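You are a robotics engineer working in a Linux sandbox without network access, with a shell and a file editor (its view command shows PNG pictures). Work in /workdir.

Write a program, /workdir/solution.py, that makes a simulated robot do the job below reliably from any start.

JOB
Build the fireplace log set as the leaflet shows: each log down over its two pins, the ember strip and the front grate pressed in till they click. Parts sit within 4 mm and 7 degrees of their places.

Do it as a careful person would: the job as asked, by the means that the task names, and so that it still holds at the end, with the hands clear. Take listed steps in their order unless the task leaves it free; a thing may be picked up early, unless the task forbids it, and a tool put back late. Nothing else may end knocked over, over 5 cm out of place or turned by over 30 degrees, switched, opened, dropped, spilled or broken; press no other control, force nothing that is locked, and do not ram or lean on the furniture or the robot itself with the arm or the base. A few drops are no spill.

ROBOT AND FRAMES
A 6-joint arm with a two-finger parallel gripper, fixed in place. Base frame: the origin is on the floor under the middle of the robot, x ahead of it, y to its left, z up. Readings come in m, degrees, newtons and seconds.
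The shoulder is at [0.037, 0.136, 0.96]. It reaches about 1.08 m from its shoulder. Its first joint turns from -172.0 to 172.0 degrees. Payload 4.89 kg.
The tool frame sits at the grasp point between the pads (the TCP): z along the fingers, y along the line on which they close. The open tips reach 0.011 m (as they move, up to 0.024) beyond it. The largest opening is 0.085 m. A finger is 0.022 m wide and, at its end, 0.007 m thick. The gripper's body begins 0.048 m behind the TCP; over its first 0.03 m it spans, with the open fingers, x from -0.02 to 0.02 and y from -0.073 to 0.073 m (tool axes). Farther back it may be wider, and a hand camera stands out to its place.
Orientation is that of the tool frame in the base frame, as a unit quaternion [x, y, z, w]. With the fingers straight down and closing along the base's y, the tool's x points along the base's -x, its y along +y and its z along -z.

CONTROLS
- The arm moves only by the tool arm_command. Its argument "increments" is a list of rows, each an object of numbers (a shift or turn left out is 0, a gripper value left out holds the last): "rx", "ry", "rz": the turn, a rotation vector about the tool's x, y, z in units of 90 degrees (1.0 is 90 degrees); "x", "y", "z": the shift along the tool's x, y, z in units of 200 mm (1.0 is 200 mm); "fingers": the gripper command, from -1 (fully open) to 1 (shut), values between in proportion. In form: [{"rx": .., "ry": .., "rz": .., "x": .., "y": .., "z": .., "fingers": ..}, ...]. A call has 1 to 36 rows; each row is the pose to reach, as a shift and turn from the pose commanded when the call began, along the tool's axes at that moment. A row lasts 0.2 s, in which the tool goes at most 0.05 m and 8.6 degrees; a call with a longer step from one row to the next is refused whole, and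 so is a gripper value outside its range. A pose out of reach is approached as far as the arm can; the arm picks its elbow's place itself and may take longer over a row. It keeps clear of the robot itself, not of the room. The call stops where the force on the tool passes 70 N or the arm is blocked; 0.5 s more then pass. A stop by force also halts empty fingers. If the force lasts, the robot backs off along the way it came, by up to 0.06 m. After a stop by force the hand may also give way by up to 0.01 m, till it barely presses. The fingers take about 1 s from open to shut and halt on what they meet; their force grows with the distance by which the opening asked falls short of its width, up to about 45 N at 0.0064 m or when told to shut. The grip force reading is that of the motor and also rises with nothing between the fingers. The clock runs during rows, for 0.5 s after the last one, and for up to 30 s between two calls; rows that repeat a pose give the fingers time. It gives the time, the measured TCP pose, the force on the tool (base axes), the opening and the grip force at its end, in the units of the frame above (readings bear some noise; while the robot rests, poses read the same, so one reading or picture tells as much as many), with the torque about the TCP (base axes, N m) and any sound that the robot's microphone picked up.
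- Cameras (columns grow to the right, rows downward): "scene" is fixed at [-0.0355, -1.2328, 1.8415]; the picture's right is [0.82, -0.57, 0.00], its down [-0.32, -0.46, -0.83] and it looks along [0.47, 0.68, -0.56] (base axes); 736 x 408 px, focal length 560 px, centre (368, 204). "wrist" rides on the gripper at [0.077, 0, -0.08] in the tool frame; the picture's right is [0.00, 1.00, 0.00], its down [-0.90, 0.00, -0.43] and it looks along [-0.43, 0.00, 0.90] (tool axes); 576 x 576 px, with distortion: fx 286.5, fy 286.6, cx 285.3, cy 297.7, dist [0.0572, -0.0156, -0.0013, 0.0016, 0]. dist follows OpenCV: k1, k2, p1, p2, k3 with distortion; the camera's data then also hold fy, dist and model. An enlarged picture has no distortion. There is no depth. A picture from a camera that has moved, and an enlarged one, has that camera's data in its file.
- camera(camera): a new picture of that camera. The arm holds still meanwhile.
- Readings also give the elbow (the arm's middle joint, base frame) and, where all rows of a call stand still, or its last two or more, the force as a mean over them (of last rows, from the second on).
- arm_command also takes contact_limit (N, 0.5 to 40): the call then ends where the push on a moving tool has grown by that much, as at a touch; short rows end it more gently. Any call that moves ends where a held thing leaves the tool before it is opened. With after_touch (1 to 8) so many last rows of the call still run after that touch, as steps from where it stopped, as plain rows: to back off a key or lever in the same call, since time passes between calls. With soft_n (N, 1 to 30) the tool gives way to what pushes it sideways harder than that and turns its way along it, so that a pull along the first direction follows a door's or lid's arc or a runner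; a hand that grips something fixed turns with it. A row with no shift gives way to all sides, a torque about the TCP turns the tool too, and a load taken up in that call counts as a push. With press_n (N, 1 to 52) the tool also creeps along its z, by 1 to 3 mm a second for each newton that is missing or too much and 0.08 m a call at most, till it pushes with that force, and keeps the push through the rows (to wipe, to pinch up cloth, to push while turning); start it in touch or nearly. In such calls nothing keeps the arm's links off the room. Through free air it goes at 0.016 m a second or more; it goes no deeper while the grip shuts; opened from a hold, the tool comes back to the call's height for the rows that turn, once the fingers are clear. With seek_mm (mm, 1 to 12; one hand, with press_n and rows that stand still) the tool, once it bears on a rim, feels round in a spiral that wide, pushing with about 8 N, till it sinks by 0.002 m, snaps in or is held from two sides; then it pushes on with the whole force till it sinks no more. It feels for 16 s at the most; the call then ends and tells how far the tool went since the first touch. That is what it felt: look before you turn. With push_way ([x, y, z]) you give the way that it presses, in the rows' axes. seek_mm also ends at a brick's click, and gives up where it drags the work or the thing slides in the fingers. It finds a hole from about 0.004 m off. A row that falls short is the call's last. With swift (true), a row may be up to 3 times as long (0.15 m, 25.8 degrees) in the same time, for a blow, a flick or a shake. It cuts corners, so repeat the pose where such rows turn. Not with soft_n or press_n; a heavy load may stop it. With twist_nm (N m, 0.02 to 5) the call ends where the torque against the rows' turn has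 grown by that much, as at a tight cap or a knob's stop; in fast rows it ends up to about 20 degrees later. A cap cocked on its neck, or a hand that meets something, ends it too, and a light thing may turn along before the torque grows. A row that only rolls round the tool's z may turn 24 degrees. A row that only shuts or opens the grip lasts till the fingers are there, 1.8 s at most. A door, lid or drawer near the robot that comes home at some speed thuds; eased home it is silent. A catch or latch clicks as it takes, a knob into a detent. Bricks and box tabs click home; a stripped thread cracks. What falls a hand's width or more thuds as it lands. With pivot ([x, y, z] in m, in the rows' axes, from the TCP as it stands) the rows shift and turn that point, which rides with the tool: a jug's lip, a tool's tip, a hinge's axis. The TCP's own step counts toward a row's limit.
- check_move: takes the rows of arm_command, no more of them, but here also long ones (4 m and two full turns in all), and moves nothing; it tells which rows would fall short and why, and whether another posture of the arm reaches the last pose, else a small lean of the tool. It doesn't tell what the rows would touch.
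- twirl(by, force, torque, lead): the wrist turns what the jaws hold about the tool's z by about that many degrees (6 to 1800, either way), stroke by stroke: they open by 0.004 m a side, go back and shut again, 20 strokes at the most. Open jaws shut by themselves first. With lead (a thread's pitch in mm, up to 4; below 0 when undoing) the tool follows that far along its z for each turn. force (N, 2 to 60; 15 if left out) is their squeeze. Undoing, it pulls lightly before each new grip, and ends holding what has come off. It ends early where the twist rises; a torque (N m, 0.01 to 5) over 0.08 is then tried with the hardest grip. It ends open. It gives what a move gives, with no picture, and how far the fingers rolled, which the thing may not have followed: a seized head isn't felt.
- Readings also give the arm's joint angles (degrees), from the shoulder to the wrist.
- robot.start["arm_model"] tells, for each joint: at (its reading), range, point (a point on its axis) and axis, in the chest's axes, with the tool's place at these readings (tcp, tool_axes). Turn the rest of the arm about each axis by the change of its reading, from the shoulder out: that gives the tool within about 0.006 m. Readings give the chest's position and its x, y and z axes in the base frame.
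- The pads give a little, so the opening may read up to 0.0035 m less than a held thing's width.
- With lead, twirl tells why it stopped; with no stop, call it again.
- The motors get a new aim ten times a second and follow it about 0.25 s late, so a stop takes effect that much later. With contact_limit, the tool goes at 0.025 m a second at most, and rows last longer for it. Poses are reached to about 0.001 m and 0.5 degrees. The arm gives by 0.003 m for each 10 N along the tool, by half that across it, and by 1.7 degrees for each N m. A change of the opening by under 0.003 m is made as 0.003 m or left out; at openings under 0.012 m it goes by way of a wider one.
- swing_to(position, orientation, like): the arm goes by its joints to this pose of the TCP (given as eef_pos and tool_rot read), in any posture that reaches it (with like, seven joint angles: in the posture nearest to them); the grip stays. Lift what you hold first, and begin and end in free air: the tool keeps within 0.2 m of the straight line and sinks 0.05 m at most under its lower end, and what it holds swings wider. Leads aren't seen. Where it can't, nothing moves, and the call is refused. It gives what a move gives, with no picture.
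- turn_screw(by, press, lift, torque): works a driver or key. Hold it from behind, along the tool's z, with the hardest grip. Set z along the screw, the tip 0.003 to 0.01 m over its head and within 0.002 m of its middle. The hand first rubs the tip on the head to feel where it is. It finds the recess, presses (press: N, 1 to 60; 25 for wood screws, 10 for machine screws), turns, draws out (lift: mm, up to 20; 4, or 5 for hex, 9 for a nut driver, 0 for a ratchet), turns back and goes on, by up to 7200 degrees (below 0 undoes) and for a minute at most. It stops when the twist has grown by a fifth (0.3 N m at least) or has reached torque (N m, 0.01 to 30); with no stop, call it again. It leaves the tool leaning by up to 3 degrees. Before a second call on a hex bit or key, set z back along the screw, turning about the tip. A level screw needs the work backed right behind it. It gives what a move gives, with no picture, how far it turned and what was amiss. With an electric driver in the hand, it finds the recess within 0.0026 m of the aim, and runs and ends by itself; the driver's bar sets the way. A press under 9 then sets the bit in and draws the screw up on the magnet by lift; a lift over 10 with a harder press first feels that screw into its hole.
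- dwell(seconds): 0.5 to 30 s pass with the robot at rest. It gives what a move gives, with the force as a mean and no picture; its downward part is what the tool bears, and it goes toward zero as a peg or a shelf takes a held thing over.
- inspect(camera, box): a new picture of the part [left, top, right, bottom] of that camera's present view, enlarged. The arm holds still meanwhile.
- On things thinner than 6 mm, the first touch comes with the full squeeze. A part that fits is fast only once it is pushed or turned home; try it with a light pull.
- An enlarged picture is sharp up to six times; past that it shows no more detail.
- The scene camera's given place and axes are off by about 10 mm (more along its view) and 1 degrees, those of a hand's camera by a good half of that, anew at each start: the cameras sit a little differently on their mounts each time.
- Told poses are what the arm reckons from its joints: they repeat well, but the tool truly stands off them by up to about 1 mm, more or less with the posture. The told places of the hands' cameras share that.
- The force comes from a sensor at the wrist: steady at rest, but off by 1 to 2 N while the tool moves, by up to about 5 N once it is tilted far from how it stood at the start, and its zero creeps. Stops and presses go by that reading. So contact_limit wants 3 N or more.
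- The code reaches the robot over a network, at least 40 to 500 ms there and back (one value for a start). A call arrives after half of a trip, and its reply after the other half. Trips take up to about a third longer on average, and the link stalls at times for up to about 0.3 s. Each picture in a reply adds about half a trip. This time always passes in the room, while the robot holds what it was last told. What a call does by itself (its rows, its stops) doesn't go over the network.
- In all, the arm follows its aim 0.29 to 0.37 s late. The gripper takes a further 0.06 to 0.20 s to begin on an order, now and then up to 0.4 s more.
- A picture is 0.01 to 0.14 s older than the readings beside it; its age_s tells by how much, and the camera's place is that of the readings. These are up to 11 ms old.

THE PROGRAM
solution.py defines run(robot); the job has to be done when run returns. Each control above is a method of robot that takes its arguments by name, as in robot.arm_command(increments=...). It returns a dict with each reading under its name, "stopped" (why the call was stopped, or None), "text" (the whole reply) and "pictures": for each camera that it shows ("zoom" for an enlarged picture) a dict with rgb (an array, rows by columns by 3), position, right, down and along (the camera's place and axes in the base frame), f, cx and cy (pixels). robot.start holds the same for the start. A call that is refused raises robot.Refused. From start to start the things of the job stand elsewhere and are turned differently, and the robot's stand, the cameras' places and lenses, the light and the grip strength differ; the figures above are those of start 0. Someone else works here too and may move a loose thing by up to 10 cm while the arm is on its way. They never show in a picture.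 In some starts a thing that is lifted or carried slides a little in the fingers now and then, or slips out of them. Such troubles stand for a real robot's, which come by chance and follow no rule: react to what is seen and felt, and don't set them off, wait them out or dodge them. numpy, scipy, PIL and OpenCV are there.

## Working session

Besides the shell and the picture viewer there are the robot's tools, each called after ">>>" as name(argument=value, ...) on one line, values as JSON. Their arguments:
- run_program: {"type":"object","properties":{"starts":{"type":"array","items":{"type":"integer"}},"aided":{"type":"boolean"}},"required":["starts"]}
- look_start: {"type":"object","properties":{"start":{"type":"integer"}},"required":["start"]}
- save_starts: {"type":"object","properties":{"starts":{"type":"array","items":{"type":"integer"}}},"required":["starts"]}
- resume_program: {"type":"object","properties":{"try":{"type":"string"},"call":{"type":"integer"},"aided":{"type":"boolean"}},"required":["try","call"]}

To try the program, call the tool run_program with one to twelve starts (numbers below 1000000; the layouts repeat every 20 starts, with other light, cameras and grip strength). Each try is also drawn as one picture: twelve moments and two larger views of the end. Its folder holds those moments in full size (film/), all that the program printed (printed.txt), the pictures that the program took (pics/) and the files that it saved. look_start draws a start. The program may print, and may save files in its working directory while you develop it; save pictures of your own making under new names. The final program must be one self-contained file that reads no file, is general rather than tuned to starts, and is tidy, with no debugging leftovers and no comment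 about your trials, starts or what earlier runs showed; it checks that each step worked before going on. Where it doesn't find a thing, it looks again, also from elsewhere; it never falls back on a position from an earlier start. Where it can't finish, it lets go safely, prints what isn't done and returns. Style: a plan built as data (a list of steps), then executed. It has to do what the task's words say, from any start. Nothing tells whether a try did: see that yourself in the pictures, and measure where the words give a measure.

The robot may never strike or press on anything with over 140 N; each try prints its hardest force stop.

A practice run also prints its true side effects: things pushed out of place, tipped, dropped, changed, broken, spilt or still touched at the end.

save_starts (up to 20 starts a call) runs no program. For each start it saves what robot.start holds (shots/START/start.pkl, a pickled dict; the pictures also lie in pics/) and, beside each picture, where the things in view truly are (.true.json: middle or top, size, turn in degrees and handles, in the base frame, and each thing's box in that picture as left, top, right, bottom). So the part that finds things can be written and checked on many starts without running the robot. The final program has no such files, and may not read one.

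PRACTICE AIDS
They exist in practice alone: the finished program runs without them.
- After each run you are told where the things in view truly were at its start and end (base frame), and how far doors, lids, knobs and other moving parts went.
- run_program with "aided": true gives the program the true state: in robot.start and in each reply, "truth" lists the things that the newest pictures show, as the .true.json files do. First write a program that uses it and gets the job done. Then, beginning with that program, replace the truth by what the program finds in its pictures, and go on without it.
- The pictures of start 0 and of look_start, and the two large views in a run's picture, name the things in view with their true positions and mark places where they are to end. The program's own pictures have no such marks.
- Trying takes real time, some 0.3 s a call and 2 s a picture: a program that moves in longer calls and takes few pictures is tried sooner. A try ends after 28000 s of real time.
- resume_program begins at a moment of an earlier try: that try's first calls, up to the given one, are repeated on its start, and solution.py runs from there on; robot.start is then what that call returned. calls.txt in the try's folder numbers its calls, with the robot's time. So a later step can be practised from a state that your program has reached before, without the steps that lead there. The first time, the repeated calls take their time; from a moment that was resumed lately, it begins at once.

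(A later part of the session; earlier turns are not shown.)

```bash
cd /workdir && cat build.sh && wc -l src/*.py && cat src/a_*.py src/b_*.py
```

```text
#!/bin/bash
cd /workdir; out=solution.py; : > $out
for f in src/[a-f]_*.py; do python3 -c "import sys;print(open('$f').read().strip('\n')+'\n\n')" >> $out; done
python3 -c "s=open('$out').read().rstrip('\n')+'\n';open('$out','w').write(s)"
for x in "$@"; do cat dev/$x.py >> $out; done
python3 -m pyflakes $out 2>/dev/null; python3 -c "import ast;ast.parse(open('$out').read())"; wc -l $out
  252 src/a_geometry.py
  218 src/b_vision.py
  259 src/c_search.py
  119 src/d_arm.py
  259 src/e_plan.py
  443 src/f_job.py
 1550 total
"""Builds the fireplace log set: ember strip, five logs and front grate on the log bed.

The hand camera is calibrated on the bed, and every part is found by fitting its shape to
pictures. The job is the list PLAN; each step looks, acts, checks and tries again if needed.
Poses are 4 x 4 matrices in metres and angles are in degrees. Shapes are written in mm. A part's
x runs along its length and its z points up when it is built in. The bed's frame lies in the
middle of its top, with y toward the back.
"""
import copy
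import itertools
from dataclasses import dataclass
from functools import lru_cache

import cv2
import numpy as np
from scipy.optimize import least_squares, minimize
from scipy.spatial import ConvexHull, cKDTree
from scipy.spatial.distance import cdist
from scipy.spatial.transform import Rotation

MM = 0.001


# ---------------------------------------------------------------- poses and solids

def shift(x=0.0, y=0.0, z=0.0):
    pose = np.eye(4)
    pose[:3, 3] = x, y, z
    return pose


def turn(x=0.0, y=0.0, z=0.0):
    """A pure turn, given as a rotation vector."""
    pose = np.eye(4)
    pose[:3, :3] = cv2.Rodrigues(np.radians([x, y, z]))[0]
    return pose


def inverse(pose):
    return np.linalg.inv(pose)


def apply(pose, points):
    return np.asarray(points) @ pose[:3, :3].T + pose[:3, 3]


def unit(vectors):
    return vectors / np.maximum(np.linalg.norm(vectors, axis=-1, keepdims=True), 1e-12)


def rotation_vector(pose):
    return Rotation.from_matrix(pose[:3, :3]).as_rotvec(degrees=True)


def wrap(angle, period=360.0):
    return (angle + period / 2) % period - period / 2


def heading(pose):
    return np.degrees(np.arctan2(pose[1, 0], pose[0, 0]))


def pitch(pose):
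    return np.degrees(np.arcsin(np.clip(-pose[2, 0], -1, 1)))


def roll(pose):
    return np.degrees(np.arctan2(pose[2, 1], pose[2, 2]))


def level(pose):
    """The pose without its pitch and roll."""
    return shift(*pose[:3, 3]) @ turn(z=heading(pose))


def distance(a, b):
    return np.linalg.norm(a[:3, 3] - b[:3, 3])


class Solid:
    """The convex hull of some corners, given in mm."""

    def __init__(self, corners):
        self.corners = np.asarray(corners, float) * MM
        hull = ConvexHull(self.corners)
        self.planes, face = np.unique(hull.equations.round(6), axis=0, return_inverse=True)
        face = face.ravel()
        self.triangles = self.corners[hull.simplices]
        self.edges = np.array([(*np.delete(hull.simplices[i], k), face[i], face[j])
                               for i, row in enumerate(hull.neighbors) for k, j in enumerate(row)
                               if i < j and face[i] != face[j]])

    def gap(self, points):
        """How far outside each point is, at the least; below zero inside."""
        return (points @ self.planes[:, :3].T + self.planes[:, 3]).max(axis=1)

    def entry(self, eye, rays):
        """Where each ray from the eye enters, in units of its length; infinite if it misses."""
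        slope = rays @ self.planes[:, :3].T
        slope[np.abs(slope) < 1e-12] = 1e-12
        crossing = -(self.planes[:, :3] @ eye + self.planes[:, 3]) / slope
        near = np.where(slope < 0, crossing, -np.inf).max(axis=1)
        far = np.where(slope > 0, crossing, np.inf).min(axis=1)
        return np.where((near < far) & (near > 0), near, np.inf)

    def rim(self, eye):
        """The edges that bound the solid as seen from the eye, as pairs of corners."""
        facing = self.planes[:, :3] @ eye + self.planes[:, 3] > 0
        return self.corners[self.edges[facing[self.edges[:, 2]] != facing[self.edges[:, 3]], :2]]


def box(xs, ys, zs):
    return Solid(list(itertools.product(xs, ys, zs)))


def around(middle, half):
    return middle - half, middle + half


def ring(radius, count):
    angles = (np.arange(count) + 0.5) * 2 * np.pi / count
    return radius * np.stack([np.cos(angles), np.sin(angles)], axis=1)


def skin(solids, spacing=4 * MM):
    """Points all over the surfaces of the solids."""
    points = []
    for a, b, c in np.concatenate([solid.triangles for solid in solids]):
        count = int(max(np.linalg.norm(b - a), np.linalg.norm(c - a)) / spacing * 2) + 2
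        u, v = np.mgrid[0:1:count * 1j, 0:1:count * 1j].reshape(2, -1, 1)
        points.append((a + u * (b - a) + v * (c - a))[(u + v <= 1.0001).ravel()])
    points = np.concatenate(points)
    return points[np.unique(np.round(points / spacing), axis=0, return_index=True)[1]]


# ---------------------------------------------------------------- the parts

class Shape:
    """A kind of part: its solids, its size, its colour and the ways in which it can lie.

    colour holds the ranges of its tone, warmth and greenness, taken against the wood of the board.
    rolls are those at which it is looked for. tips says, for each roll at which it rests, from which
    rolls it tips there when it is let go.
    marks are the outlines of its slots or holes, and lumps are solids with no definite outline.
    """

    def __init__(self, solids, size, colour, tips=None, rolls=(0,), marks=(), holes=(), lumps=()):
        self.solids, self.bulk = solids, [*solids, *lumps]
        self.length, self.width, self.height = np.array(size) * MM
        self.colour, self.tips, self.rolls = colour, tips, rolls
        self.marks = [np.array(mark) * MM for mark in marks]
        self.holes = np.array(holes) * MM
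        self.corners = np.concatenate([solid.corners for solid in self.bulk])
        self.skin = skin(self.bulk)

    def lowest(self, pose):
        return apply(pose, self.corners)[:, 2].min()

    def set_on(self, pose, ground):
        return shift(z=ground - self.lowest(pose)) @ pose


ORANGE = (-1.8, 0.3), (0.42, 3.0), (-1, 0.12)
BROWN = (-1.4, -0.12), (-0.07, 0.4), (-1, -0.015)
WHITE = (0.08, 1.0), (-0.7, -0.16), (-1, 0.09)
LIGHT_GREY = (-0.55, 0.15), (-0.7, -0.16), (-1, 0.09)
GREY = (-1.8, -0.05), (-0.7, -0.16), (-1, 0.09)
BLACK = (-2.4, -0.55), (-0.7, -0.1), (-1, 0.09)

HOLE_RADIUS = 4.3
PINS = [(-110, -24, 60), (-40, -24, 33), (40, -24, 60), (110, -24, 33), (-55, 48, 60), (75, 48, 60)]
POST_PITCH = 29.75
BED_HEIGHT = 20 * MM
BOARD_SIZE = np.array([0.8, 0.31])
BARE_WOOD = np.array([(x, y, 0) for x in np.arange(-0.39, 0.39, 0.008) for y in np.arange(-0.15, 0.15, 0.008)
                      if abs(x) > 0.165 or abs(y) > 0.095])


def log_shape(length, width, height, spacing, colour):
    limit = np.arcsin(height / width)
    side = [(width / 2 * np.cos(a), width / 2 * np.sin(a)) for a in np.linspace(-limit, limit, 6)]
    solid = Solid([(x, way * y, z) for x in around(0, length / 2) for way in (-1, 1) for y, z in side])
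    holes = [(x, 0, height / 2) for x in around(0, spacing / 2)]
    marks = [np.c_[ring(HOLE_RADIUS, 12), np.zeros(12)] + hole for hole in holes]
    tips = {0: range(0, 24, 2), 47: range(24, 70, 2), 90: range(70, 112, 2), 133: range(112, 158, 2)}
    return Shape([solid], (length, width, height), colour, tips, marks=marks, holes=holes)


def bed_shape():
    solids = [box(around(0, 147), around(0, 75), (-10, 0)), box(around(0, 150), around(0, 78), (-20, -10))]
    solids += [Solid([(x + u, y + v, z) for u, v in ring(3.7, 6) for z in (0, top)]) for x, y, top in PINS]
    slots = [[(-x, y - half, 0), (x, y - half, 0), (x, y + half, 0), (-x, y + half, 0)]
             for x, y, half in ((110.5, 10, 10.5), (125.5, -63, 8.5))]
    return Shape(solids, (300, 156, 20), GREY, marks=slots)


def strip_shape():
    bar = box(around(0, 110), around(0, 10), around(0, 10))
    lumps = Solid([(x, way * y, z) for x in around(0, 108) for way in (-1, 1) for y, z in ((7, 10), (6.2, 13), (2.5, 16))])
    tips = {0: range(0, 32, 2), 90: range(90, 124, 4), 141: range(141, 160, 4)}
    return Shape([bar], (220, 20, 20), ORANGE, tips, rolls=(0, 141, -141, 180), lumps=[lumps])


def grate_shape():
    solids = [box(around(0, 125), around(0, 7.9), around(0, 7.75)), box(around(0, 125), around(0, 3), (28.25, 32.75))]
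    for x in np.arange(-4, 5) * POST_PITCH:
        solids.append(box(around(x, 3), around(0, 2.75), (7.75, 28.25)))
        solids.append(Solid([(x + u * size, v * size, z) for u, v in ring(1, 6)
                             for size, z in ((3, 32.75), (3.5, 35.5), (1, 43))]))
    return Shape(solids, (250, 16, 15.5), BLACK, {0: range(0, 13, 3), 98: [98]}, rolls=(0, 98, -98))


BED = bed_shape()
STRIP = strip_shape()
GRATE = grate_shape()
BACK_LOG = log_shape(250, 48, 40, 130, BROWN)
FRONT_LOG = log_shape(124, 45, 40, 70, LIGHT_GREY)
BIRCH_LOG = log_shape(135, 33, 28, 90.6, WHITE)
CHARRED_LOG = log_shape(120, 31, 27, 80.1, BLACK)


# ---------------------------------------------------------------- the hand

DOWN = turn(y=180)
FULL_OPENING = 0.085
FINGER_HALF_WIDTH = 11 * MM
CAMERA_AXES = turn(y=-25.46) @ turn(z=90)
CAMERA_PLACE = shift(0.077, 0, -0.08)


def tip_reach(opening):
    """How far the fingertips stand out beyond the TCP."""
    link = 0.0571
    return 0.024 - link + np.sqrt(link ** 2 - (opening / 2 - 0.005) ** 2)


@lru_cache(maxsize=None)
def hand_solids(opening_mm):
    """The fingers, their links, the gripper's body and the camera, in the tool frame."""
    pad, tip = opening_mm / 2, tip_reach(opening_mm * MM) / MM
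    finger = [(11, pad, tip), (11, pad + 7, tip), (11, pad, tip - 37), (11, pad + 13, tip - 37)]
    knuckle = [(14, pad + 5, tip - 36), (14, pad + 13, tip - 36), (20, pad + 31, tip - 46),
               (20, pad + 31, tip - 57), (20, 66, -85), (20, 8, -85), (20, 8, -60)]
    solids = [Solid([(front * x, side * y, z) for x, y, z in corners for front in (-1, 1)])
              for corners in (finger, knuckle) for side in (-1, 1)]
    solids.append(Solid([(x, y, z) for x, y in ring(41, 12) for z in (-240, -95)]
                        + [(x, y, -56) for x in (-16, 16) for y in (-22, 22)]))
    return solids, solids + [box((38, 100), (-20, 20), (-125, -76)), box((-60, -36), (-20, 20), (-125, -80))]


def hand_corners(opening):
    return np.concatenate([solid.corners for solid in hand_solids(round(opening / MM))[1]])
# ---------------------------------------------------------------- pictures

def plateau(values, low, high, soft):
    return np.clip(0.5 + np.minimum(values - low, high - values) / (2 * soft), 0, 1)


def colour_terms(colour):
    """Log brightness, warmth and greenness."""
    red, green, blue = np.moveaxis(np.log(colour + 0.02), -1, 0)
    return (red + green + blue) / 3, red - blue, green - (red + blue) / 2


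def likeness(shape, colour):
    """From 0 to 1, how well colours taken against the wood suit this kind of part."""
    return np.prod([plateau(term, *span, soft)
                    for term, span, soft in zip(colour_terms(colour), shape.colour, (0.12, 0.07, 0.03))], axis=0)


def sample(image, pixels):
    flat = pixels.reshape(-1, 2).astype(np.float32)
    padded = np.resize(flat, (len(flat) // 1024 + 1, 1024, 2))
    values = cv2.remap(image, padded[..., 0], padded[..., 1], cv2.INTER_LINEAR, borderMode=cv2.BORDER_REPLICATE)
    return values.reshape(-1, *image.shape[2:])[:len(flat)].reshape(*pixels.shape[:-1], *image.shape[2:])


class Mount:
    """How the hand camera truly sits, against its told place; shared by all pictures."""

    def __init__(self):
        self.error = np.eye(4)
        self.wood = np.array([0.75, 0.62, 0.46], np.float32)


class Picture:
    """An undistorted picture of the hand camera."""

    def __init__(self, data, position, opening, mount):
        axes = np.eye(4)
        axes[:3, :3] = Rotation.from_matrix(np.array([data["right"], data["down"], data["along"]]).T).as_matrix()
        self.tool = shift(*position) @ axes @ inverse(CAMERA_AXES)
        self.told = self.tool @ CAMERA_PLACE @ CAMERA_AXES
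        self.mount = mount
        self.focal = data["f"]
        self.centre = np.array([data["cx"], data["cy"]]) - 0.5
        self.hand = hand_solids(round(opening / MM))[0]
        self.rgb = cv2.GaussianBlur(np.asarray(data["rgb"], np.float32) / 255, (0, 0), 0.8)
        self.size = np.array(self.rgb.shape[1::-1])
        self.colour, self.likenesses = self.rgb / mount.wood, {}

    @property
    def pose(self):
        return self.told @ self.mount.error

    @property
    def eye(self):
        return self.pose[:3, 3]

    def project(self, points):
        seen = apply(inverse(self.pose), points)
        return seen[..., :2] / np.maximum(seen[..., 2:], 1e-3) * self.focal + self.centre

    def within(self, pixels, border=1):
        return ((pixels > border) & (pixels < self.size - 1 - border)).all(axis=-1)

    def balance(self, points):
        """Takes the colours against the wood that shows at these points of the board."""
        pixels = self.project(points)
        colours = sample(self.rgb, pixels[self.within(pixels)])
        tone, warmth, green = colour_terms(colours)
        woody = (warmth > 0.2) & (warmth < 0.75) & (green > -0.005) & (green < 0.13) & (tone > -1.0)
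        if woody.sum() > 40:
            bright = woody & (tone >= np.percentile(tone[woody], 30))
            self.mount.wood = np.median(colours[bright], axis=0)
            self.colour, self.likenesses = self.rgb / self.mount.wood, {}

    def likeness(self, shape):
        if shape not in self.likenesses:
            self.likenesses[shape] = likeness(shape, self.colour).astype(np.float32)
        return self.likenesses[shape]

    def changes(self, before, shape, pose):
        """This picture, with the part's colour counted only where it lay or where an earlier picture differs."""
        pixels = np.stack(np.meshgrid(*map(np.arange, self.size)), axis=-1)
        points = apply(self.pose, 0.4 * np.dstack([(pixels - self.centre) / self.focal, np.ones(pixels.shape[:2])]))
        old, new = np.log(sample(before.colour, before.project(points)) + 0.05), np.log(self.colour + 0.05)
        change = np.maximum(new - cv2.dilate(old, None), cv2.erode(old, None) - new).max(axis=2)
        picture = copy.copy(self)
        changed = np.maximum(np.clip((change - 0.04) / 0.08, 0, 1), self.mask(shape.bulk, pose))
        picture.likenesses = {shape: self.likeness(shape) * changed}
        return picture

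    def mask(self, solids, pose, grow=0):
        """The pixels that these solids cover."""
        image = np.zeros(self.rgb.shape[:2], np.uint8)
        for solid in solids:
            pixels = np.clip(self.project(apply(pose, solid.corners)), -2e4, 2e4)
            cv2.fillConvexPoly(image, cv2.convexHull(np.round(pixels * 8).astype(np.int32)), 1, shift=3)
        if grow:
            image = cv2.dilate(image, np.ones((2 * grow + 1, 2 * grow + 1), np.uint8))
        return image.astype(bool)

    def covered(self, others):
        """The pixels that the hand and the other bodies cover."""
        masks = [self.mask(shape.bulk, pose, 2) for shape, pose in others]
        return np.any([self.mask(self.hand, self.tool, 2), *masks], axis=0)

    def hidden(self, points, others):
        """Which points lie outside the picture, or behind the hand or one of the other bodies."""
        hidden = ~self.within(self.project(points))
        for solids, pose in [(self.hand, self.tool), *((shape.bulk, at) for shape, at in others)]:
            back = inverse(pose)
            eye = apply(back, self.eye)
            rays = apply(back, points) - eye
            for solid in solids:
                hidden |= solid.entry(eye, rays) < 0.995
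        return hidden


# ---------------------------------------------------------------- fitting shapes to pictures

def spread(segments, spacing):
    """Evenly spaced points on line segments, with the stretch that each stands for."""
    points, stretches = [], []
    for a, b in segments:
        count = max(1, round(np.linalg.norm(b - a) / spacing))
        points.append(a + (np.arange(count)[:, None] + 0.5) / count * (b - a))
        stretches.append(np.tile((b - a) / count, (count, 1)))
    return np.concatenate(points), np.concatenate(stretches)


def outline(shape, eye):
    """Points on the shape's silhouette and marks: place, stretch, outward way, and which are marks."""
    def samples(segments, middle):
        points, stretches = spread(segments, 6 * MM)
        outward = unit(np.cross(stretches, points - eye))
        outward *= np.sign(((points - middle) * outward).sum(axis=1, keepdims=True))
        return np.stack([points, stretches, outward])

    rims = np.concatenate([samples(solid.rim(eye), solid.corners.mean(axis=0)) for solid in shape.solids], axis=1)
    beside = rims[0] + 0.6 * MM * rims[2] - eye
    rims = rims[:, np.all([np.isinf(solid.entry(eye, beside)) for solid in shape.solids], axis=0)]
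    marks = [samples(zip(mark, np.roll(mark, 1, axis=0)), mark.mean(axis=0))
             for mark in shape.marks if unit(eye - mark.mean(axis=0))[2] > 0.25]
    points, stretches, outward = np.concatenate([rims, *marks], axis=1)
    return points, stretches, outward, np.arange(len(points)) >= rims.shape[1]


def find_edges(shape, pose, picture, others, span):
    """Looks across the outline, up to span either way, for the part's edges in the picture.

    Gives the outline's points, the planes through the camera in which their edges lie, and weights.
    """
    points, stretches, outward, marked = outline(shape, apply(inverse(pose), picture.eye))
    places, stretches, outward = apply(pose, points), stretches @ pose[:3, :3].T, outward @ pose[:3, :3].T
    seen = ~picture.hidden(places, [*others, (shape, pose)] if shape is BED else others)
    for way in (-1, 1):
        seen &= ~picture.hidden(places + way * (span / 2 + MM) * outward, [])
    points, places, stretches, outward, marked = (a[seen] for a in (points, places, stretches, outward, marked))
    step = span / 8
    across = np.arange(-12, 13) * step
    probes = (places[:, None, None] + across[:, None, None] * outward[:, None, None]
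              + np.linspace(-0.4, 0.4, 5)[:, None] * stretches[:, None, None])
    profile = sample(picture.colour, picture.project(probes)).mean(axis=2)
    change = profile[:, 4:-2] - profile[:, 2:-4]
    contrast = np.sqrt(change.mean(axis=2) ** 2 + 4 * (change[..., 0] - change[..., 2]) ** 2)
    contrast /= profile.mean(axis=(1, 2))[:, None] + 0.15
    like = likeness(shape, profile)
    inner, outer = (like[:, :-6] + like[:, 1:-5]) / 2, (like[:, 6:] + like[:, 5:-1]) / 2
    trust = np.where(marked[:, None], np.where(change.mean(axis=2) > 0, 1.0, 0.3), 0.25 + 0.75 * inner * (1 - 0.7 * outer))
    merit = trust * contrast / (contrast + 0.15) * np.exp(-0.5 * (across[3:-3] / span) ** 2)
    peaks = (contrast[:, 1:-1] >= contrast[:, :-2]) & (contrast[:, 1:-1] >= contrast[:, 2:])
    chosen = np.argmax(merit[:, 1:-1] * peaks, axis=1) + 1
    rows = np.arange(len(points))
    before, peak, after = (contrast[rows, chosen + k] for k in (-1, 0, 1))
    offset = across[chosen + 3] + step * np.clip(0.5 * (after - before) / np.maximum(2 * peak - before - after, 1e-6), -1, 1)
    planes = unit(np.cross(stretches, places + offset[:, None] * outward - picture.eye)) @ picture.pose[:3, :3]
    weights = merit[rows, chosen] * peaks[rows, chosen - 1] * np.sqrt(np.linalg.norm(stretches, axis=1) / (6 * MM))
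    return points, planes, weights * np.where(marked & bool(len(shape.holes)), 3.0, 1.0)


def nudged(pose, change):
    """The pose after a shift (mm) and a turn (degrees) along its own level axes."""
    frame = level(pose)
    return frame @ shift(*change[:3] * MM) @ turn(*change[3:6]) @ inverse(frame) @ pose


def fit(shape, start, pictures, others, slack, spans=(6, 4, 2.5, 1.5), calibrate=False):
    """Fits the pose to the edges in the pictures; slack says how freely each of its terms may go.

    Gives the pose and the share of the outline that lies on an edge. With calibrate, the camera's
    mount is fitted as well.
    """
    mount, first_error = pictures[0].mount, pictures[0].mount.error
    slack = np.array([*slack, *((10, 10, 10, 1, 1, 1) if calibrate else ())], float)
    change, support = np.zeros(len(slack)), 0.0

    def error_for(terms):
        return first_error @ shift(*terms[6:9] * MM) @ turn(*terms[9:]) if calibrate else first_error

    for span in spans:
        found = [find_edges(shape, nudged(start, change), picture, others, span * MM) for picture in pictures]
        weights = np.concatenate([edges[2] for edges in found])
        if len(weights) < 10:
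            return start, 0.0

        def misses(terms):
            pose, error = nudged(start, terms), error_for(terms)
            return np.concatenate([(apply(inverse(picture.told @ error) @ pose, points) * planes).sum(axis=1)
                                   for picture, (points, planes, _) in zip(pictures, found)]) / MM

        for width in (span, span / 2, span / 3):
            pull = weights / np.sqrt(1 + (misses(change) / width) ** 2) ** 2
            change = least_squares(lambda terms: np.r_[misses(terms) * pull, terms / slack], change, method="lm").x
        mount.error = error_for(change)
        support = np.mean((np.abs(misses(change)) < 1.0) * np.minimum(weights / 0.3, 1))
    return nudged(start, change), support
```

```bash
cd /workdir && cat src/c_*.py src/d_*.py
```

```text
# ---------------------------------------------------------------- finding parts

CELL = 2.5 * MM
CELLS = np.stack(np.meshgrid(np.arange(-0.6, 0.6, CELL), np.arange(-0.32, 0.32, CELL), [0.0]), axis=-1)[:, :, 0]


def best(results):
    """The one with the highest score among (score, ...) results."""
    return max(results, key=lambda result: result[0])


def likeness_map(shape, pictures, plane, others):
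    """How much each cell of a level plane looks like this kind of part, where no known body is."""
    total, count = np.full(CELLS.shape[:2], 0.003), np.full(CELLS.shape[:2], 0.01)
    for picture in pictures:
        pixels = picture.project(apply(plane, CELLS))
        seen = picture.within(pixels) & (sample(picture.covered(others).astype(np.float32), pixels) < 0.5)
        total += seen * sample(picture.likeness(shape), pixels)
        count += seen
    return (total / count).astype(np.float32)


def matches(shape, like, plane, allowed, count):
    """The best places for the part's footprint on a likeness map, as (score, level pose)."""
    reach = int((shape.length / 2 + shape.width / 2 + 12 * MM) / CELL)
    rows, columns = np.mgrid[-reach:reach + 1, -reach:reach + 1] * CELL
    angles, scores = np.arange(0, 180, 4), []
    for angle in np.radians(angles):
        outside = np.maximum(np.abs(columns * np.cos(angle) + rows * np.sin(angle)) - shape.length / 2,
                             np.abs(rows * np.cos(angle) - columns * np.sin(angle)) - shape.width / 2)
        core, border = outside < 0, (outside > 3 * MM) & (outside < 12 * MM)
        scores.append(cv2.filter2D(like, -1, core / core.sum() - 0.8 * border / border.sum()))
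    merit, angle_of = np.where(allowed, np.max(scores, axis=0), -1), np.argmax(scores, axis=0)
    found = []
    for _ in range(count):
        cell = np.unravel_index(np.argmax(merit), merit.shape)
        found.append((merit[cell], plane @ shift(*CELLS[cell]) @ turn(z=angles[angle_of[cell]])))
        offsets = np.abs(apply(inverse(found[-1][1]) @ plane, CELLS))
        merit[(offsets[..., 0] < 0.65 * shape.length) & (offsets[..., 1] < shape.width / 2 + 0.015)] = -1
    return found


def overlap(shape, pose, pictures, others):
    """From 0 to 1, how well the part at this pose coincides with a patch of its colour."""
    common = union = 1e-6
    for picture in pictures:
        like, hand = picture.likeness(shape), picture.covered([])
        inside = picture.mask(shape.solids, pose) & ~hand
        grow = round(6 * MM * picture.focal / distance(picture.pose, pose))
        beside = picture.mask(shape.solids, pose, grow) & ~picture.mask(shape.bulk, pose) & ~picture.covered(others)
        common += like[inside].sum()
        union += inside.sum() + like[beside].sum() + 1
    return common / union


def hole_tones(shape, pose, pictures, others, spots):
    """For each hole of a log that shows: 1 on its top or -1 on its underside, and the tones at spots (mm) around it."""
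    spots = np.insert(spots * MM, 2, 0, axis=-1)
    for picture, face, hole in itertools.product(pictures, (1, -1), shape.holes):
        points = apply(pose, spots + hole * (1, 1, face))
        flat = points.reshape(-1, 3)
        if face * unit(picture.eye - flat[0]) @ pose[:3, 2] > 0.3 and not picture.hidden(flat, others).any():
            yield face, colour_terms(sample(picture.colour, picture.project(points)))[0]


def hole_contrast(shape, pose, pictures, others):
    """How much darker than their surroundings the places of a log's holes are."""
    contrasts = [np.percentile(tone[6:], 25) - tone[:6].mean()
                 for _, tone in hole_tones(shape, pose, pictures, others, np.r_[ring(2, 6), ring(7, 12)])]
    return np.sum(contrasts) / (len(contrasts) + 0.5)


def upside_down(shape, pose, pictures, others):
    """Whether a log lies the other way up than this pose has it; the holes in its underside are countersunk."""
    middles = np.mgrid[-1.5:2:0.5, -1.5:2:0.5].reshape(2, -1).T
    spots = middles[:, None, None] + [ring(5.25, 24), ring(6.25, 24)]
    return sum(face * np.sign(np.abs(np.median(tone[:, 1] - tone[:, 0], axis=1)).max() - 0.1)
               for face, tone in hole_tones(shape, pose, pictures, others, spots)) > 0


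def rolled(pose, angle):
    return level(pose) @ turn(y=pitch(pose)) @ turn(x=angle)


def log_roll(shape, pose, pictures, others):
    """The roll at which a log's holes show; a log that shows none lies on its side."""
    angles = np.arange(-88, 92, 4)
    contrasts = [max(hole_contrast(shape, rolled(pose, angle) @ shift(x=along * MM), pictures, others)
                     for along in (-2, 0, 2)) for angle in angles]
    return angles[np.argmax(contrasts)] if max(contrasts) > 0.3 else 90


def lump_share(pose, pictures):
    """How much of the strip's colour stands out beyond the face that this pose has on top."""
    points = np.linspace((-0.1, 0, 0.0125), (0.1, 0, 0.0125), 60)
    shares = [0.0]
    for picture in pictures:
        eye = apply(inverse(pose), picture.eye)
        clear = np.isinf(STRIP.solids[0].entry(eye, points - (0, 0, 1.3 * MM) - eye))
        clear &= ~picture.hidden(apply(pose, points), [])
        if clear.sum() > 20:
            shares.append(sample(picture.likeness(STRIP), picture.project(apply(pose, points[clear]))).mean())
    return max(shares)


def strip_roll(pose, pictures):
    """The roll at which the strip's lumps show; lumps that don't stand out to a side are on top."""
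    base = wrap(roll(pose), 90)
    share, angle = max((lump_share(rolled(pose, base + way), pictures), base + way) for way in (-90, 90))
    return angle if share > 0.25 else base


def lying_pose(shape, guess, pictures, others, ground=None):
    """Fits a part near the guess, in each way that it can lie: flat on the ground, or else freely.

    Gives a score from 0 to 2 and the pose.
    """
    slack = (30, 30, 15, 5, 10, 10) if ground is None else (30, 30, 0.2, 0.05, 0.05, 10)
    results = []
    for angle in (*shape.rolls, roll(guess)) if ground is None else shape.rolls:
        start = rolled(guess if ground is None else level(guess), angle)
        pose, support = fit(shape, start if ground is None else shape.set_on(start, ground),
                            pictures, others, slack, (10, 7, 4, 2.5, 1.5))
        if shape is STRIP and (angle == 0 or ground is None):
            pose = rolled(pose, strip_roll(pose, pictures))
        if len(shape.holes):
            start = rolled(pose, log_roll(shape, pose, pictures, others))
            pose, support = fit(shape, start if ground is None else shape.set_on(start, ground),
                                pictures, others, (30, 30, max(slack[2], 0.5), 5, slack[4], 10), (4, 2.5, 1.5))
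        results.append((overlap(shape, pose, pictures, others) + support, pose))
    return best(results)


def find_bed(picture, spot, done):
    """The pose of the bed that bears the done steps' parts, searched for around a spot; None if it isn't seen."""
    results = [(0.0, None)]
    for rise in (-0.04, 0, 0.04):
        plane = spot @ shift(z=rise)
        like = np.max([likeness_map(shape, [picture], plane, []) for shape in {BED, *(step.shape for step in done)}], axis=0)
        for (_, guess), flip in itertools.product(matches(BED, like, plane, True, 2), (0, 180)):
            pose = guess @ turn(z=flip)
            for spans in ((14, 10, 7), (4, 3)):
                parts = [(step.shape, step.seat(pose)) for step in done]
                pose, support = fit(BED, pose, [picture], parts, (30, 30, 30, 0.05, 0.05, 10), spans)
            bodies = [(BED, pose), *parts]
            cover = np.mean([overlap(shape, at, [picture], without(bodies, at)) for shape, at in bodies])
            results.append((support + cover, pose))
    score, pose = best(results)
    return pose if score > 0.9 else None


def spine(shape, pose):
    return apply(pose, np.linspace((-shape.length / 2, 0, 0), (shape.length / 2, 0, 0), 25))


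def find_parts(shapes, pictures, known, board):
    """One loose part for each of the shapes, as far as they show on the board: (shape, pose)."""
    allowed = (np.abs(CELLS[..., 0]) < 0.53) & (CELLS[..., 1] > -0.26) & (CELLS[..., 1] < 0.19)
    options, missing, guesses = [], list(shapes), []
    for shape in dict.fromkeys(shapes):
        plane = board @ shift(z=0.55 * shape.height)
        like = likeness_map(shape, pictures, plane, known)
        options += [(score, shape, pose) for score, pose in matches(shape, like, plane, allowed, 4)]
    for score, shape, guess in sorted(options, key=lambda option: -option[0]):
        taken = any((cdist(spine(shape, guess), spine(*other)).min(axis=1) < 0.015).mean() > 0.3 for other in guesses)
        if score > 0.35 and shape in missing and not taken:
            missing.remove(shape)
            guesses.append((shape, guess))
    return [(shape, lying_pose(shape, guess, pictures, known + without(guesses, guess), board[2, 3])[1])
            for shape, guess in guesses]


def descend(cost, start, stride, precision):
    """The terms near start that cost least, with that cost."""
    start = np.array(start, float)
    options = dict(initial_simplex=np.r_[[start], start + stride * np.eye(len(start))], xatol=precision, fatol=1e-3)
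    result = minimize(cost, start, method="Nelder-Mead", options=options)
    return result.fun, result.x


def coinciding(shape, guess, pictures, others, board):
    """The pose near the guess at which the part covers a patch of its colour best, and how well, from 0 to 1."""
    def misfit(pose):
        rise = shape.lowest(pose) - board[2, 3]
        return 0.5 * max(rise, 0) + 20 * max(-0.01 - rise, 0) - overlap(shape, pose, pictures, others)

    least, change = descend(lambda terms: misfit(nudged(guess, terms)), np.zeros(6), 12, 0.7)
    return -least, nudged(guess, change)


def find_stray(shape, pictures, board):
    """The rough pose of a part that may lie on anything, from pictures of what has changed; None if none shows."""
    planes = [board @ shift(z=shape.height / 2 + rise) for rise in np.arange(0, 0.1, 0.02)]
    score, guess = best(matches(shape, likeness_map(shape, pictures, plane, []), plane, True, 1)[0] for plane in planes)
    if score < 0.15:
        return None
    score, pose = best(coinciding(shape, rolled(guess, angle), pictures, [], board)
                       for angle in (shape.rolls if shape is GRATE else [0]))
    return pose if score > 0.22 else None


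def without(bodies, pose):
    return [body for body in bodies if body[1] is not pose]


def seated_pose(shape, seat, pictures, others):
    """Fits a part near its seat; gives the share of its outline that shows there, and its pose."""
    pose, support = fit(shape, seat, pictures, others, (5, 5, 5, 2, 3, 3), (5, 3, 2, 1.5))
    return support, pose


# ---------------------------------------------------------------- watching a part in the fingers

GRAINS = (1.3 * MM, 0.6 * MM)
SLIDES = list(itertools.product(range(-36, 37, 3), range(-3, 13, 3), range(-21, 22, 3), [0]))


def texture(picture, grain):
    """The picture's pattern of light and dark at about this size, as seen on a held part."""
    tone, blur = np.log(picture.rgb.mean(axis=2) + 0.05), grain * picture.focal / 0.12
    return cv2.GaussianBlur(tone, (0, 0), blur) - cv2.GaussianBlur(tone, (0, 0), 3 * blur)


class Imprint:
    """The surface of a part as it looked when it was gripped, by which any later slide is measured."""

    def __init__(self, shape, pose, picture):
        shown = picture.mask(shape.solids, pose) & ~picture.mask(picture.hand, picture.tool, 8)
        pixels = np.argwhere(shown[::5, ::5])[:, ::-1] * 5
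        camera = inverse(pose) @ picture.pose
        rays = np.c_[(pixels - picture.centre) / picture.focal, np.ones(len(pixels))] @ camera[:3, :3].T
        depth = np.min([solid.entry(camera[:3, 3], rays) for solid in shape.solids], axis=0)
        hit = np.isfinite(depth)
        self.points = camera[:3, 3] + rays[hit] * depth[hit, None]
        self.patterns = [sample(texture(picture, grain), pixels[hit]) for grain in GRAINS]
        self.in_tool = inverse(picture.tool) @ pose

    def slid(self, slide):
        """The part's pose in the tool frame after it went along, down, swung and rolled."""
        along, down, swing, spin = slide
        return shift(along * MM, 0, down * MM) @ turn(y=swing) @ self.in_tool @ turn(x=spin)

    def find(self, picture):
        """How well the surface is recognised in this picture, from 0 to 1, and the part's pose in the tool frame."""
        textures = [texture(picture, grain) for grain in GRAINS]
        hand = picture.mask(picture.hand, picture.tool, 8).astype(np.float32)

        def mismatch(slide, fine=1):
            pixels = picture.project(apply(picture.tool @ self.slid(slide), self.points))
            seen = picture.within(pixels) & (sample(hand, pixels) < 0.5)
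            if seen.sum() < 50:
                return 0.0
            agreement = np.corrcoef(self.patterns[fine][seen], sample(textures[fine], pixels[seen]))[0, 1]
            return -agreement * seen.mean() ** 0.3

        still = -mismatch(np.zeros(4))
        starts = [(0, 0, 0, 0), *sorted(SLIDES, key=lambda slide: mismatch(slide, 0))[:6]]
        least, slide = min((descend(mismatch, start, 1.5, 0.05) for start in starts), key=lambda result: result[0])
        return (-least, self.slid(slide)) if -least > still + 0.08 else (still, self.in_tool)
# ---------------------------------------------------------------- the arm

SHOULDER = np.array([0.06, 0.0, 0.96])
ARM_LENGTH = 0.817
RELEASE = 5 * MM


class Setback(Exception):
    """Something didn't go as planned, so the step has to look again and start over."""


def split(tool):
    """The tool's yaw, and its lean from straight down as a rotation vector."""
    _, _, z, w = Rotation.from_matrix((tool @ DOWN)[:3, :3]).as_quat()
    yaw = wrap(np.degrees(2 * np.arctan2(z, w)))
    return yaw, rotation_vector(turn(z=-yaw) @ tool @ DOWN)


def between(start, goal, share):
    """A pose on the way between two; the yaw never passes 180 degrees, where the wrist would wind up."""
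    yaw, lean, place = (a + share * (b - a) for a, b in zip((*split(start), start[:3, 3]), (*split(goal), goal[:3, 3])))
    return shift(*place) @ turn(z=yaw) @ turn(*lean) @ DOWN


def wrist_joints(tool):
    """The angle of the first joint, and the places of the wrist and of the forearm's end."""
    wrist = apply(tool, (0, 0, -0.242))
    x, y, _ = wrist - SHOULDER
    swing = np.arctan2(y, x) - np.arcsin(min(0.133 / np.hypot(x, y), 1))
    side = np.array([-np.sin(swing), np.cos(swing), 0])
    return np.degrees(swing), wrist, wrist - 0.1 * unit(np.cross(tool[:3, 2], side)) - 0.133 * side


def reachable(tool, spare=0.01):
    swing, _, forearm = wrist_joints(tool)
    yaw, lean = split(tool)
    return (0.25 < np.linalg.norm(forearm - SHOULDER) < ARM_LENGTH - spare
            and abs(yaw) < 170 and abs(swing - yaw) < 152 and np.linalg.norm(lean) < 60)


def within_reach(tool):
    """The pose, drawn in toward the robot if it is too far out."""
    outward = wrist_joints(tool)[2] - SHOULDER
    return shift(*-max(np.linalg.norm(outward) - ARM_LENGTH + 0.01, 0) * 1.2 * unit(outward[:2])) @ tool


class Arm:
    """Moves, grips and takes pictures. aim is the pose last told, and holding the width of what it holds."""

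    def __init__(self, robot):
        self.robot, self.reply = robot, robot.start
        self.lens = robot.start["pictures"]["wrist"]
        self.mount = Mount()
        self.aim = self.pose
        self.holding = 0
        self.heard_click = False

    @property
    def pose(self):
        pose = shift(*self.reply["eef_pos"])
        pose[:3, :3] = Rotation.from_quat(self.reply["tool_rot"]).as_matrix()
        return pose

    @property
    def opening(self):
        return self.reply["grip_width"]

    @property
    def force(self):
        return np.array(self.reply["contact_force"])

    def send(self, rows, goal, **options):
        self.reply = self.robot.arm_command(increments=rows, **options)
        self.heard_click |= any(line.startswith("heard") and ("snap" in line or "click" in line)
                                for line in self.reply["text"].splitlines())
        arrived = (not self.reply["stopped"] and distance(goal, self.pose) < 2.5 * MM
                   and np.linalg.norm(rotation_vector(inverse(goal) @ self.pose)) < 1.5)
        self.aim = between(goal, self.pose, 0.25) if arrived else self.pose
        if "left the tool" in (self.reply["stopped"] or "") or (self.holding and self.opening < 2.5 * MM):
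            self.grip(max(self.holding, self.opening) + RELEASE)
            raise Setback("it slipped out of the fingers")

    def move(self, goal, pace=0.04, **options):
        """Goes straight to the goal, pace at a time; False if a contact_limit ended the way early."""
        start = self.aim
        turning = np.hypot(split(goal)[0] - split(start)[0], np.linalg.norm(split(goal)[1] - split(start)[1]))
        count = int(max(distance(start, goal) / pace, turning / 7)) + 1
        poses = [between(start, goal, min(k / count, 1)) for k in range(1, count + 3)]
        for part in np.array_split(poses, int(max(len(poses) / 36.01, turning / 160)) + 1):
            steps = [inverse(self.aim) @ pose for pose in part]
            rows = [dict(zip(("x", "y", "z", "rx", "ry", "rz"), map(float, (*step[:3, 3] / 0.2, *rotation_vector(step) / 90))))
                    for step in steps]
            self.send(rows, part[-1], **options)
            if self.reply["stopped"] and "contact_limit" not in options:
                raise Setback(f"the arm was stopped: {self.reply['stopped']}")
            if self.reply["stopped"]:
                return False
            if "out of reach" in self.reply["text"] and distance(part[-1], self.pose) > 0.012:
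                raise Setback("the arm doesn't reach there")
        return True

    def push(self, depth):
        """Aims that much further along the fingers, whatever is in the way."""
        self.send([{"z": depth / 0.2 * share} for share in (0.5, 1, 1)], self.aim @ shift(z=depth))

    def grip(self, opening):
        self.holding = 0
        self.send([{"fingers": float(np.clip(1 - 2 * opening / FULL_OPENING, -1, 1))}] * 2, self.aim)

    def picture(self, points):
        """An enlarged picture of that part of the hand camera's view which holds these points."""
        size = self.lens["rgb"].shape[0]
        seen = apply(inverse(self.pose @ CAMERA_PLACE @ CAMERA_AXES @ self.mount.error), points)
        pixels = seen[:, :2] / np.maximum(seen[:, 2:], 0.02) * self.lens["f"] + (self.lens["cx"], self.lens["cy"])
        low, high = np.clip([pixels.min(axis=0) - 30, pixels.max(axis=0) + 30], 0, size)
        side = int(np.clip(max(high - low), size / 4, size))
        left, top = (int(value) for value in np.clip((low + high - side) / 2, 0, size - side))
        reply = self.robot.inspect(camera="wrist", box=[left, top, left + side, top + side])
        return Picture(reply["pictures"]["zoom"], self.pose[:3, 3], self.opening, self.mount)
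```

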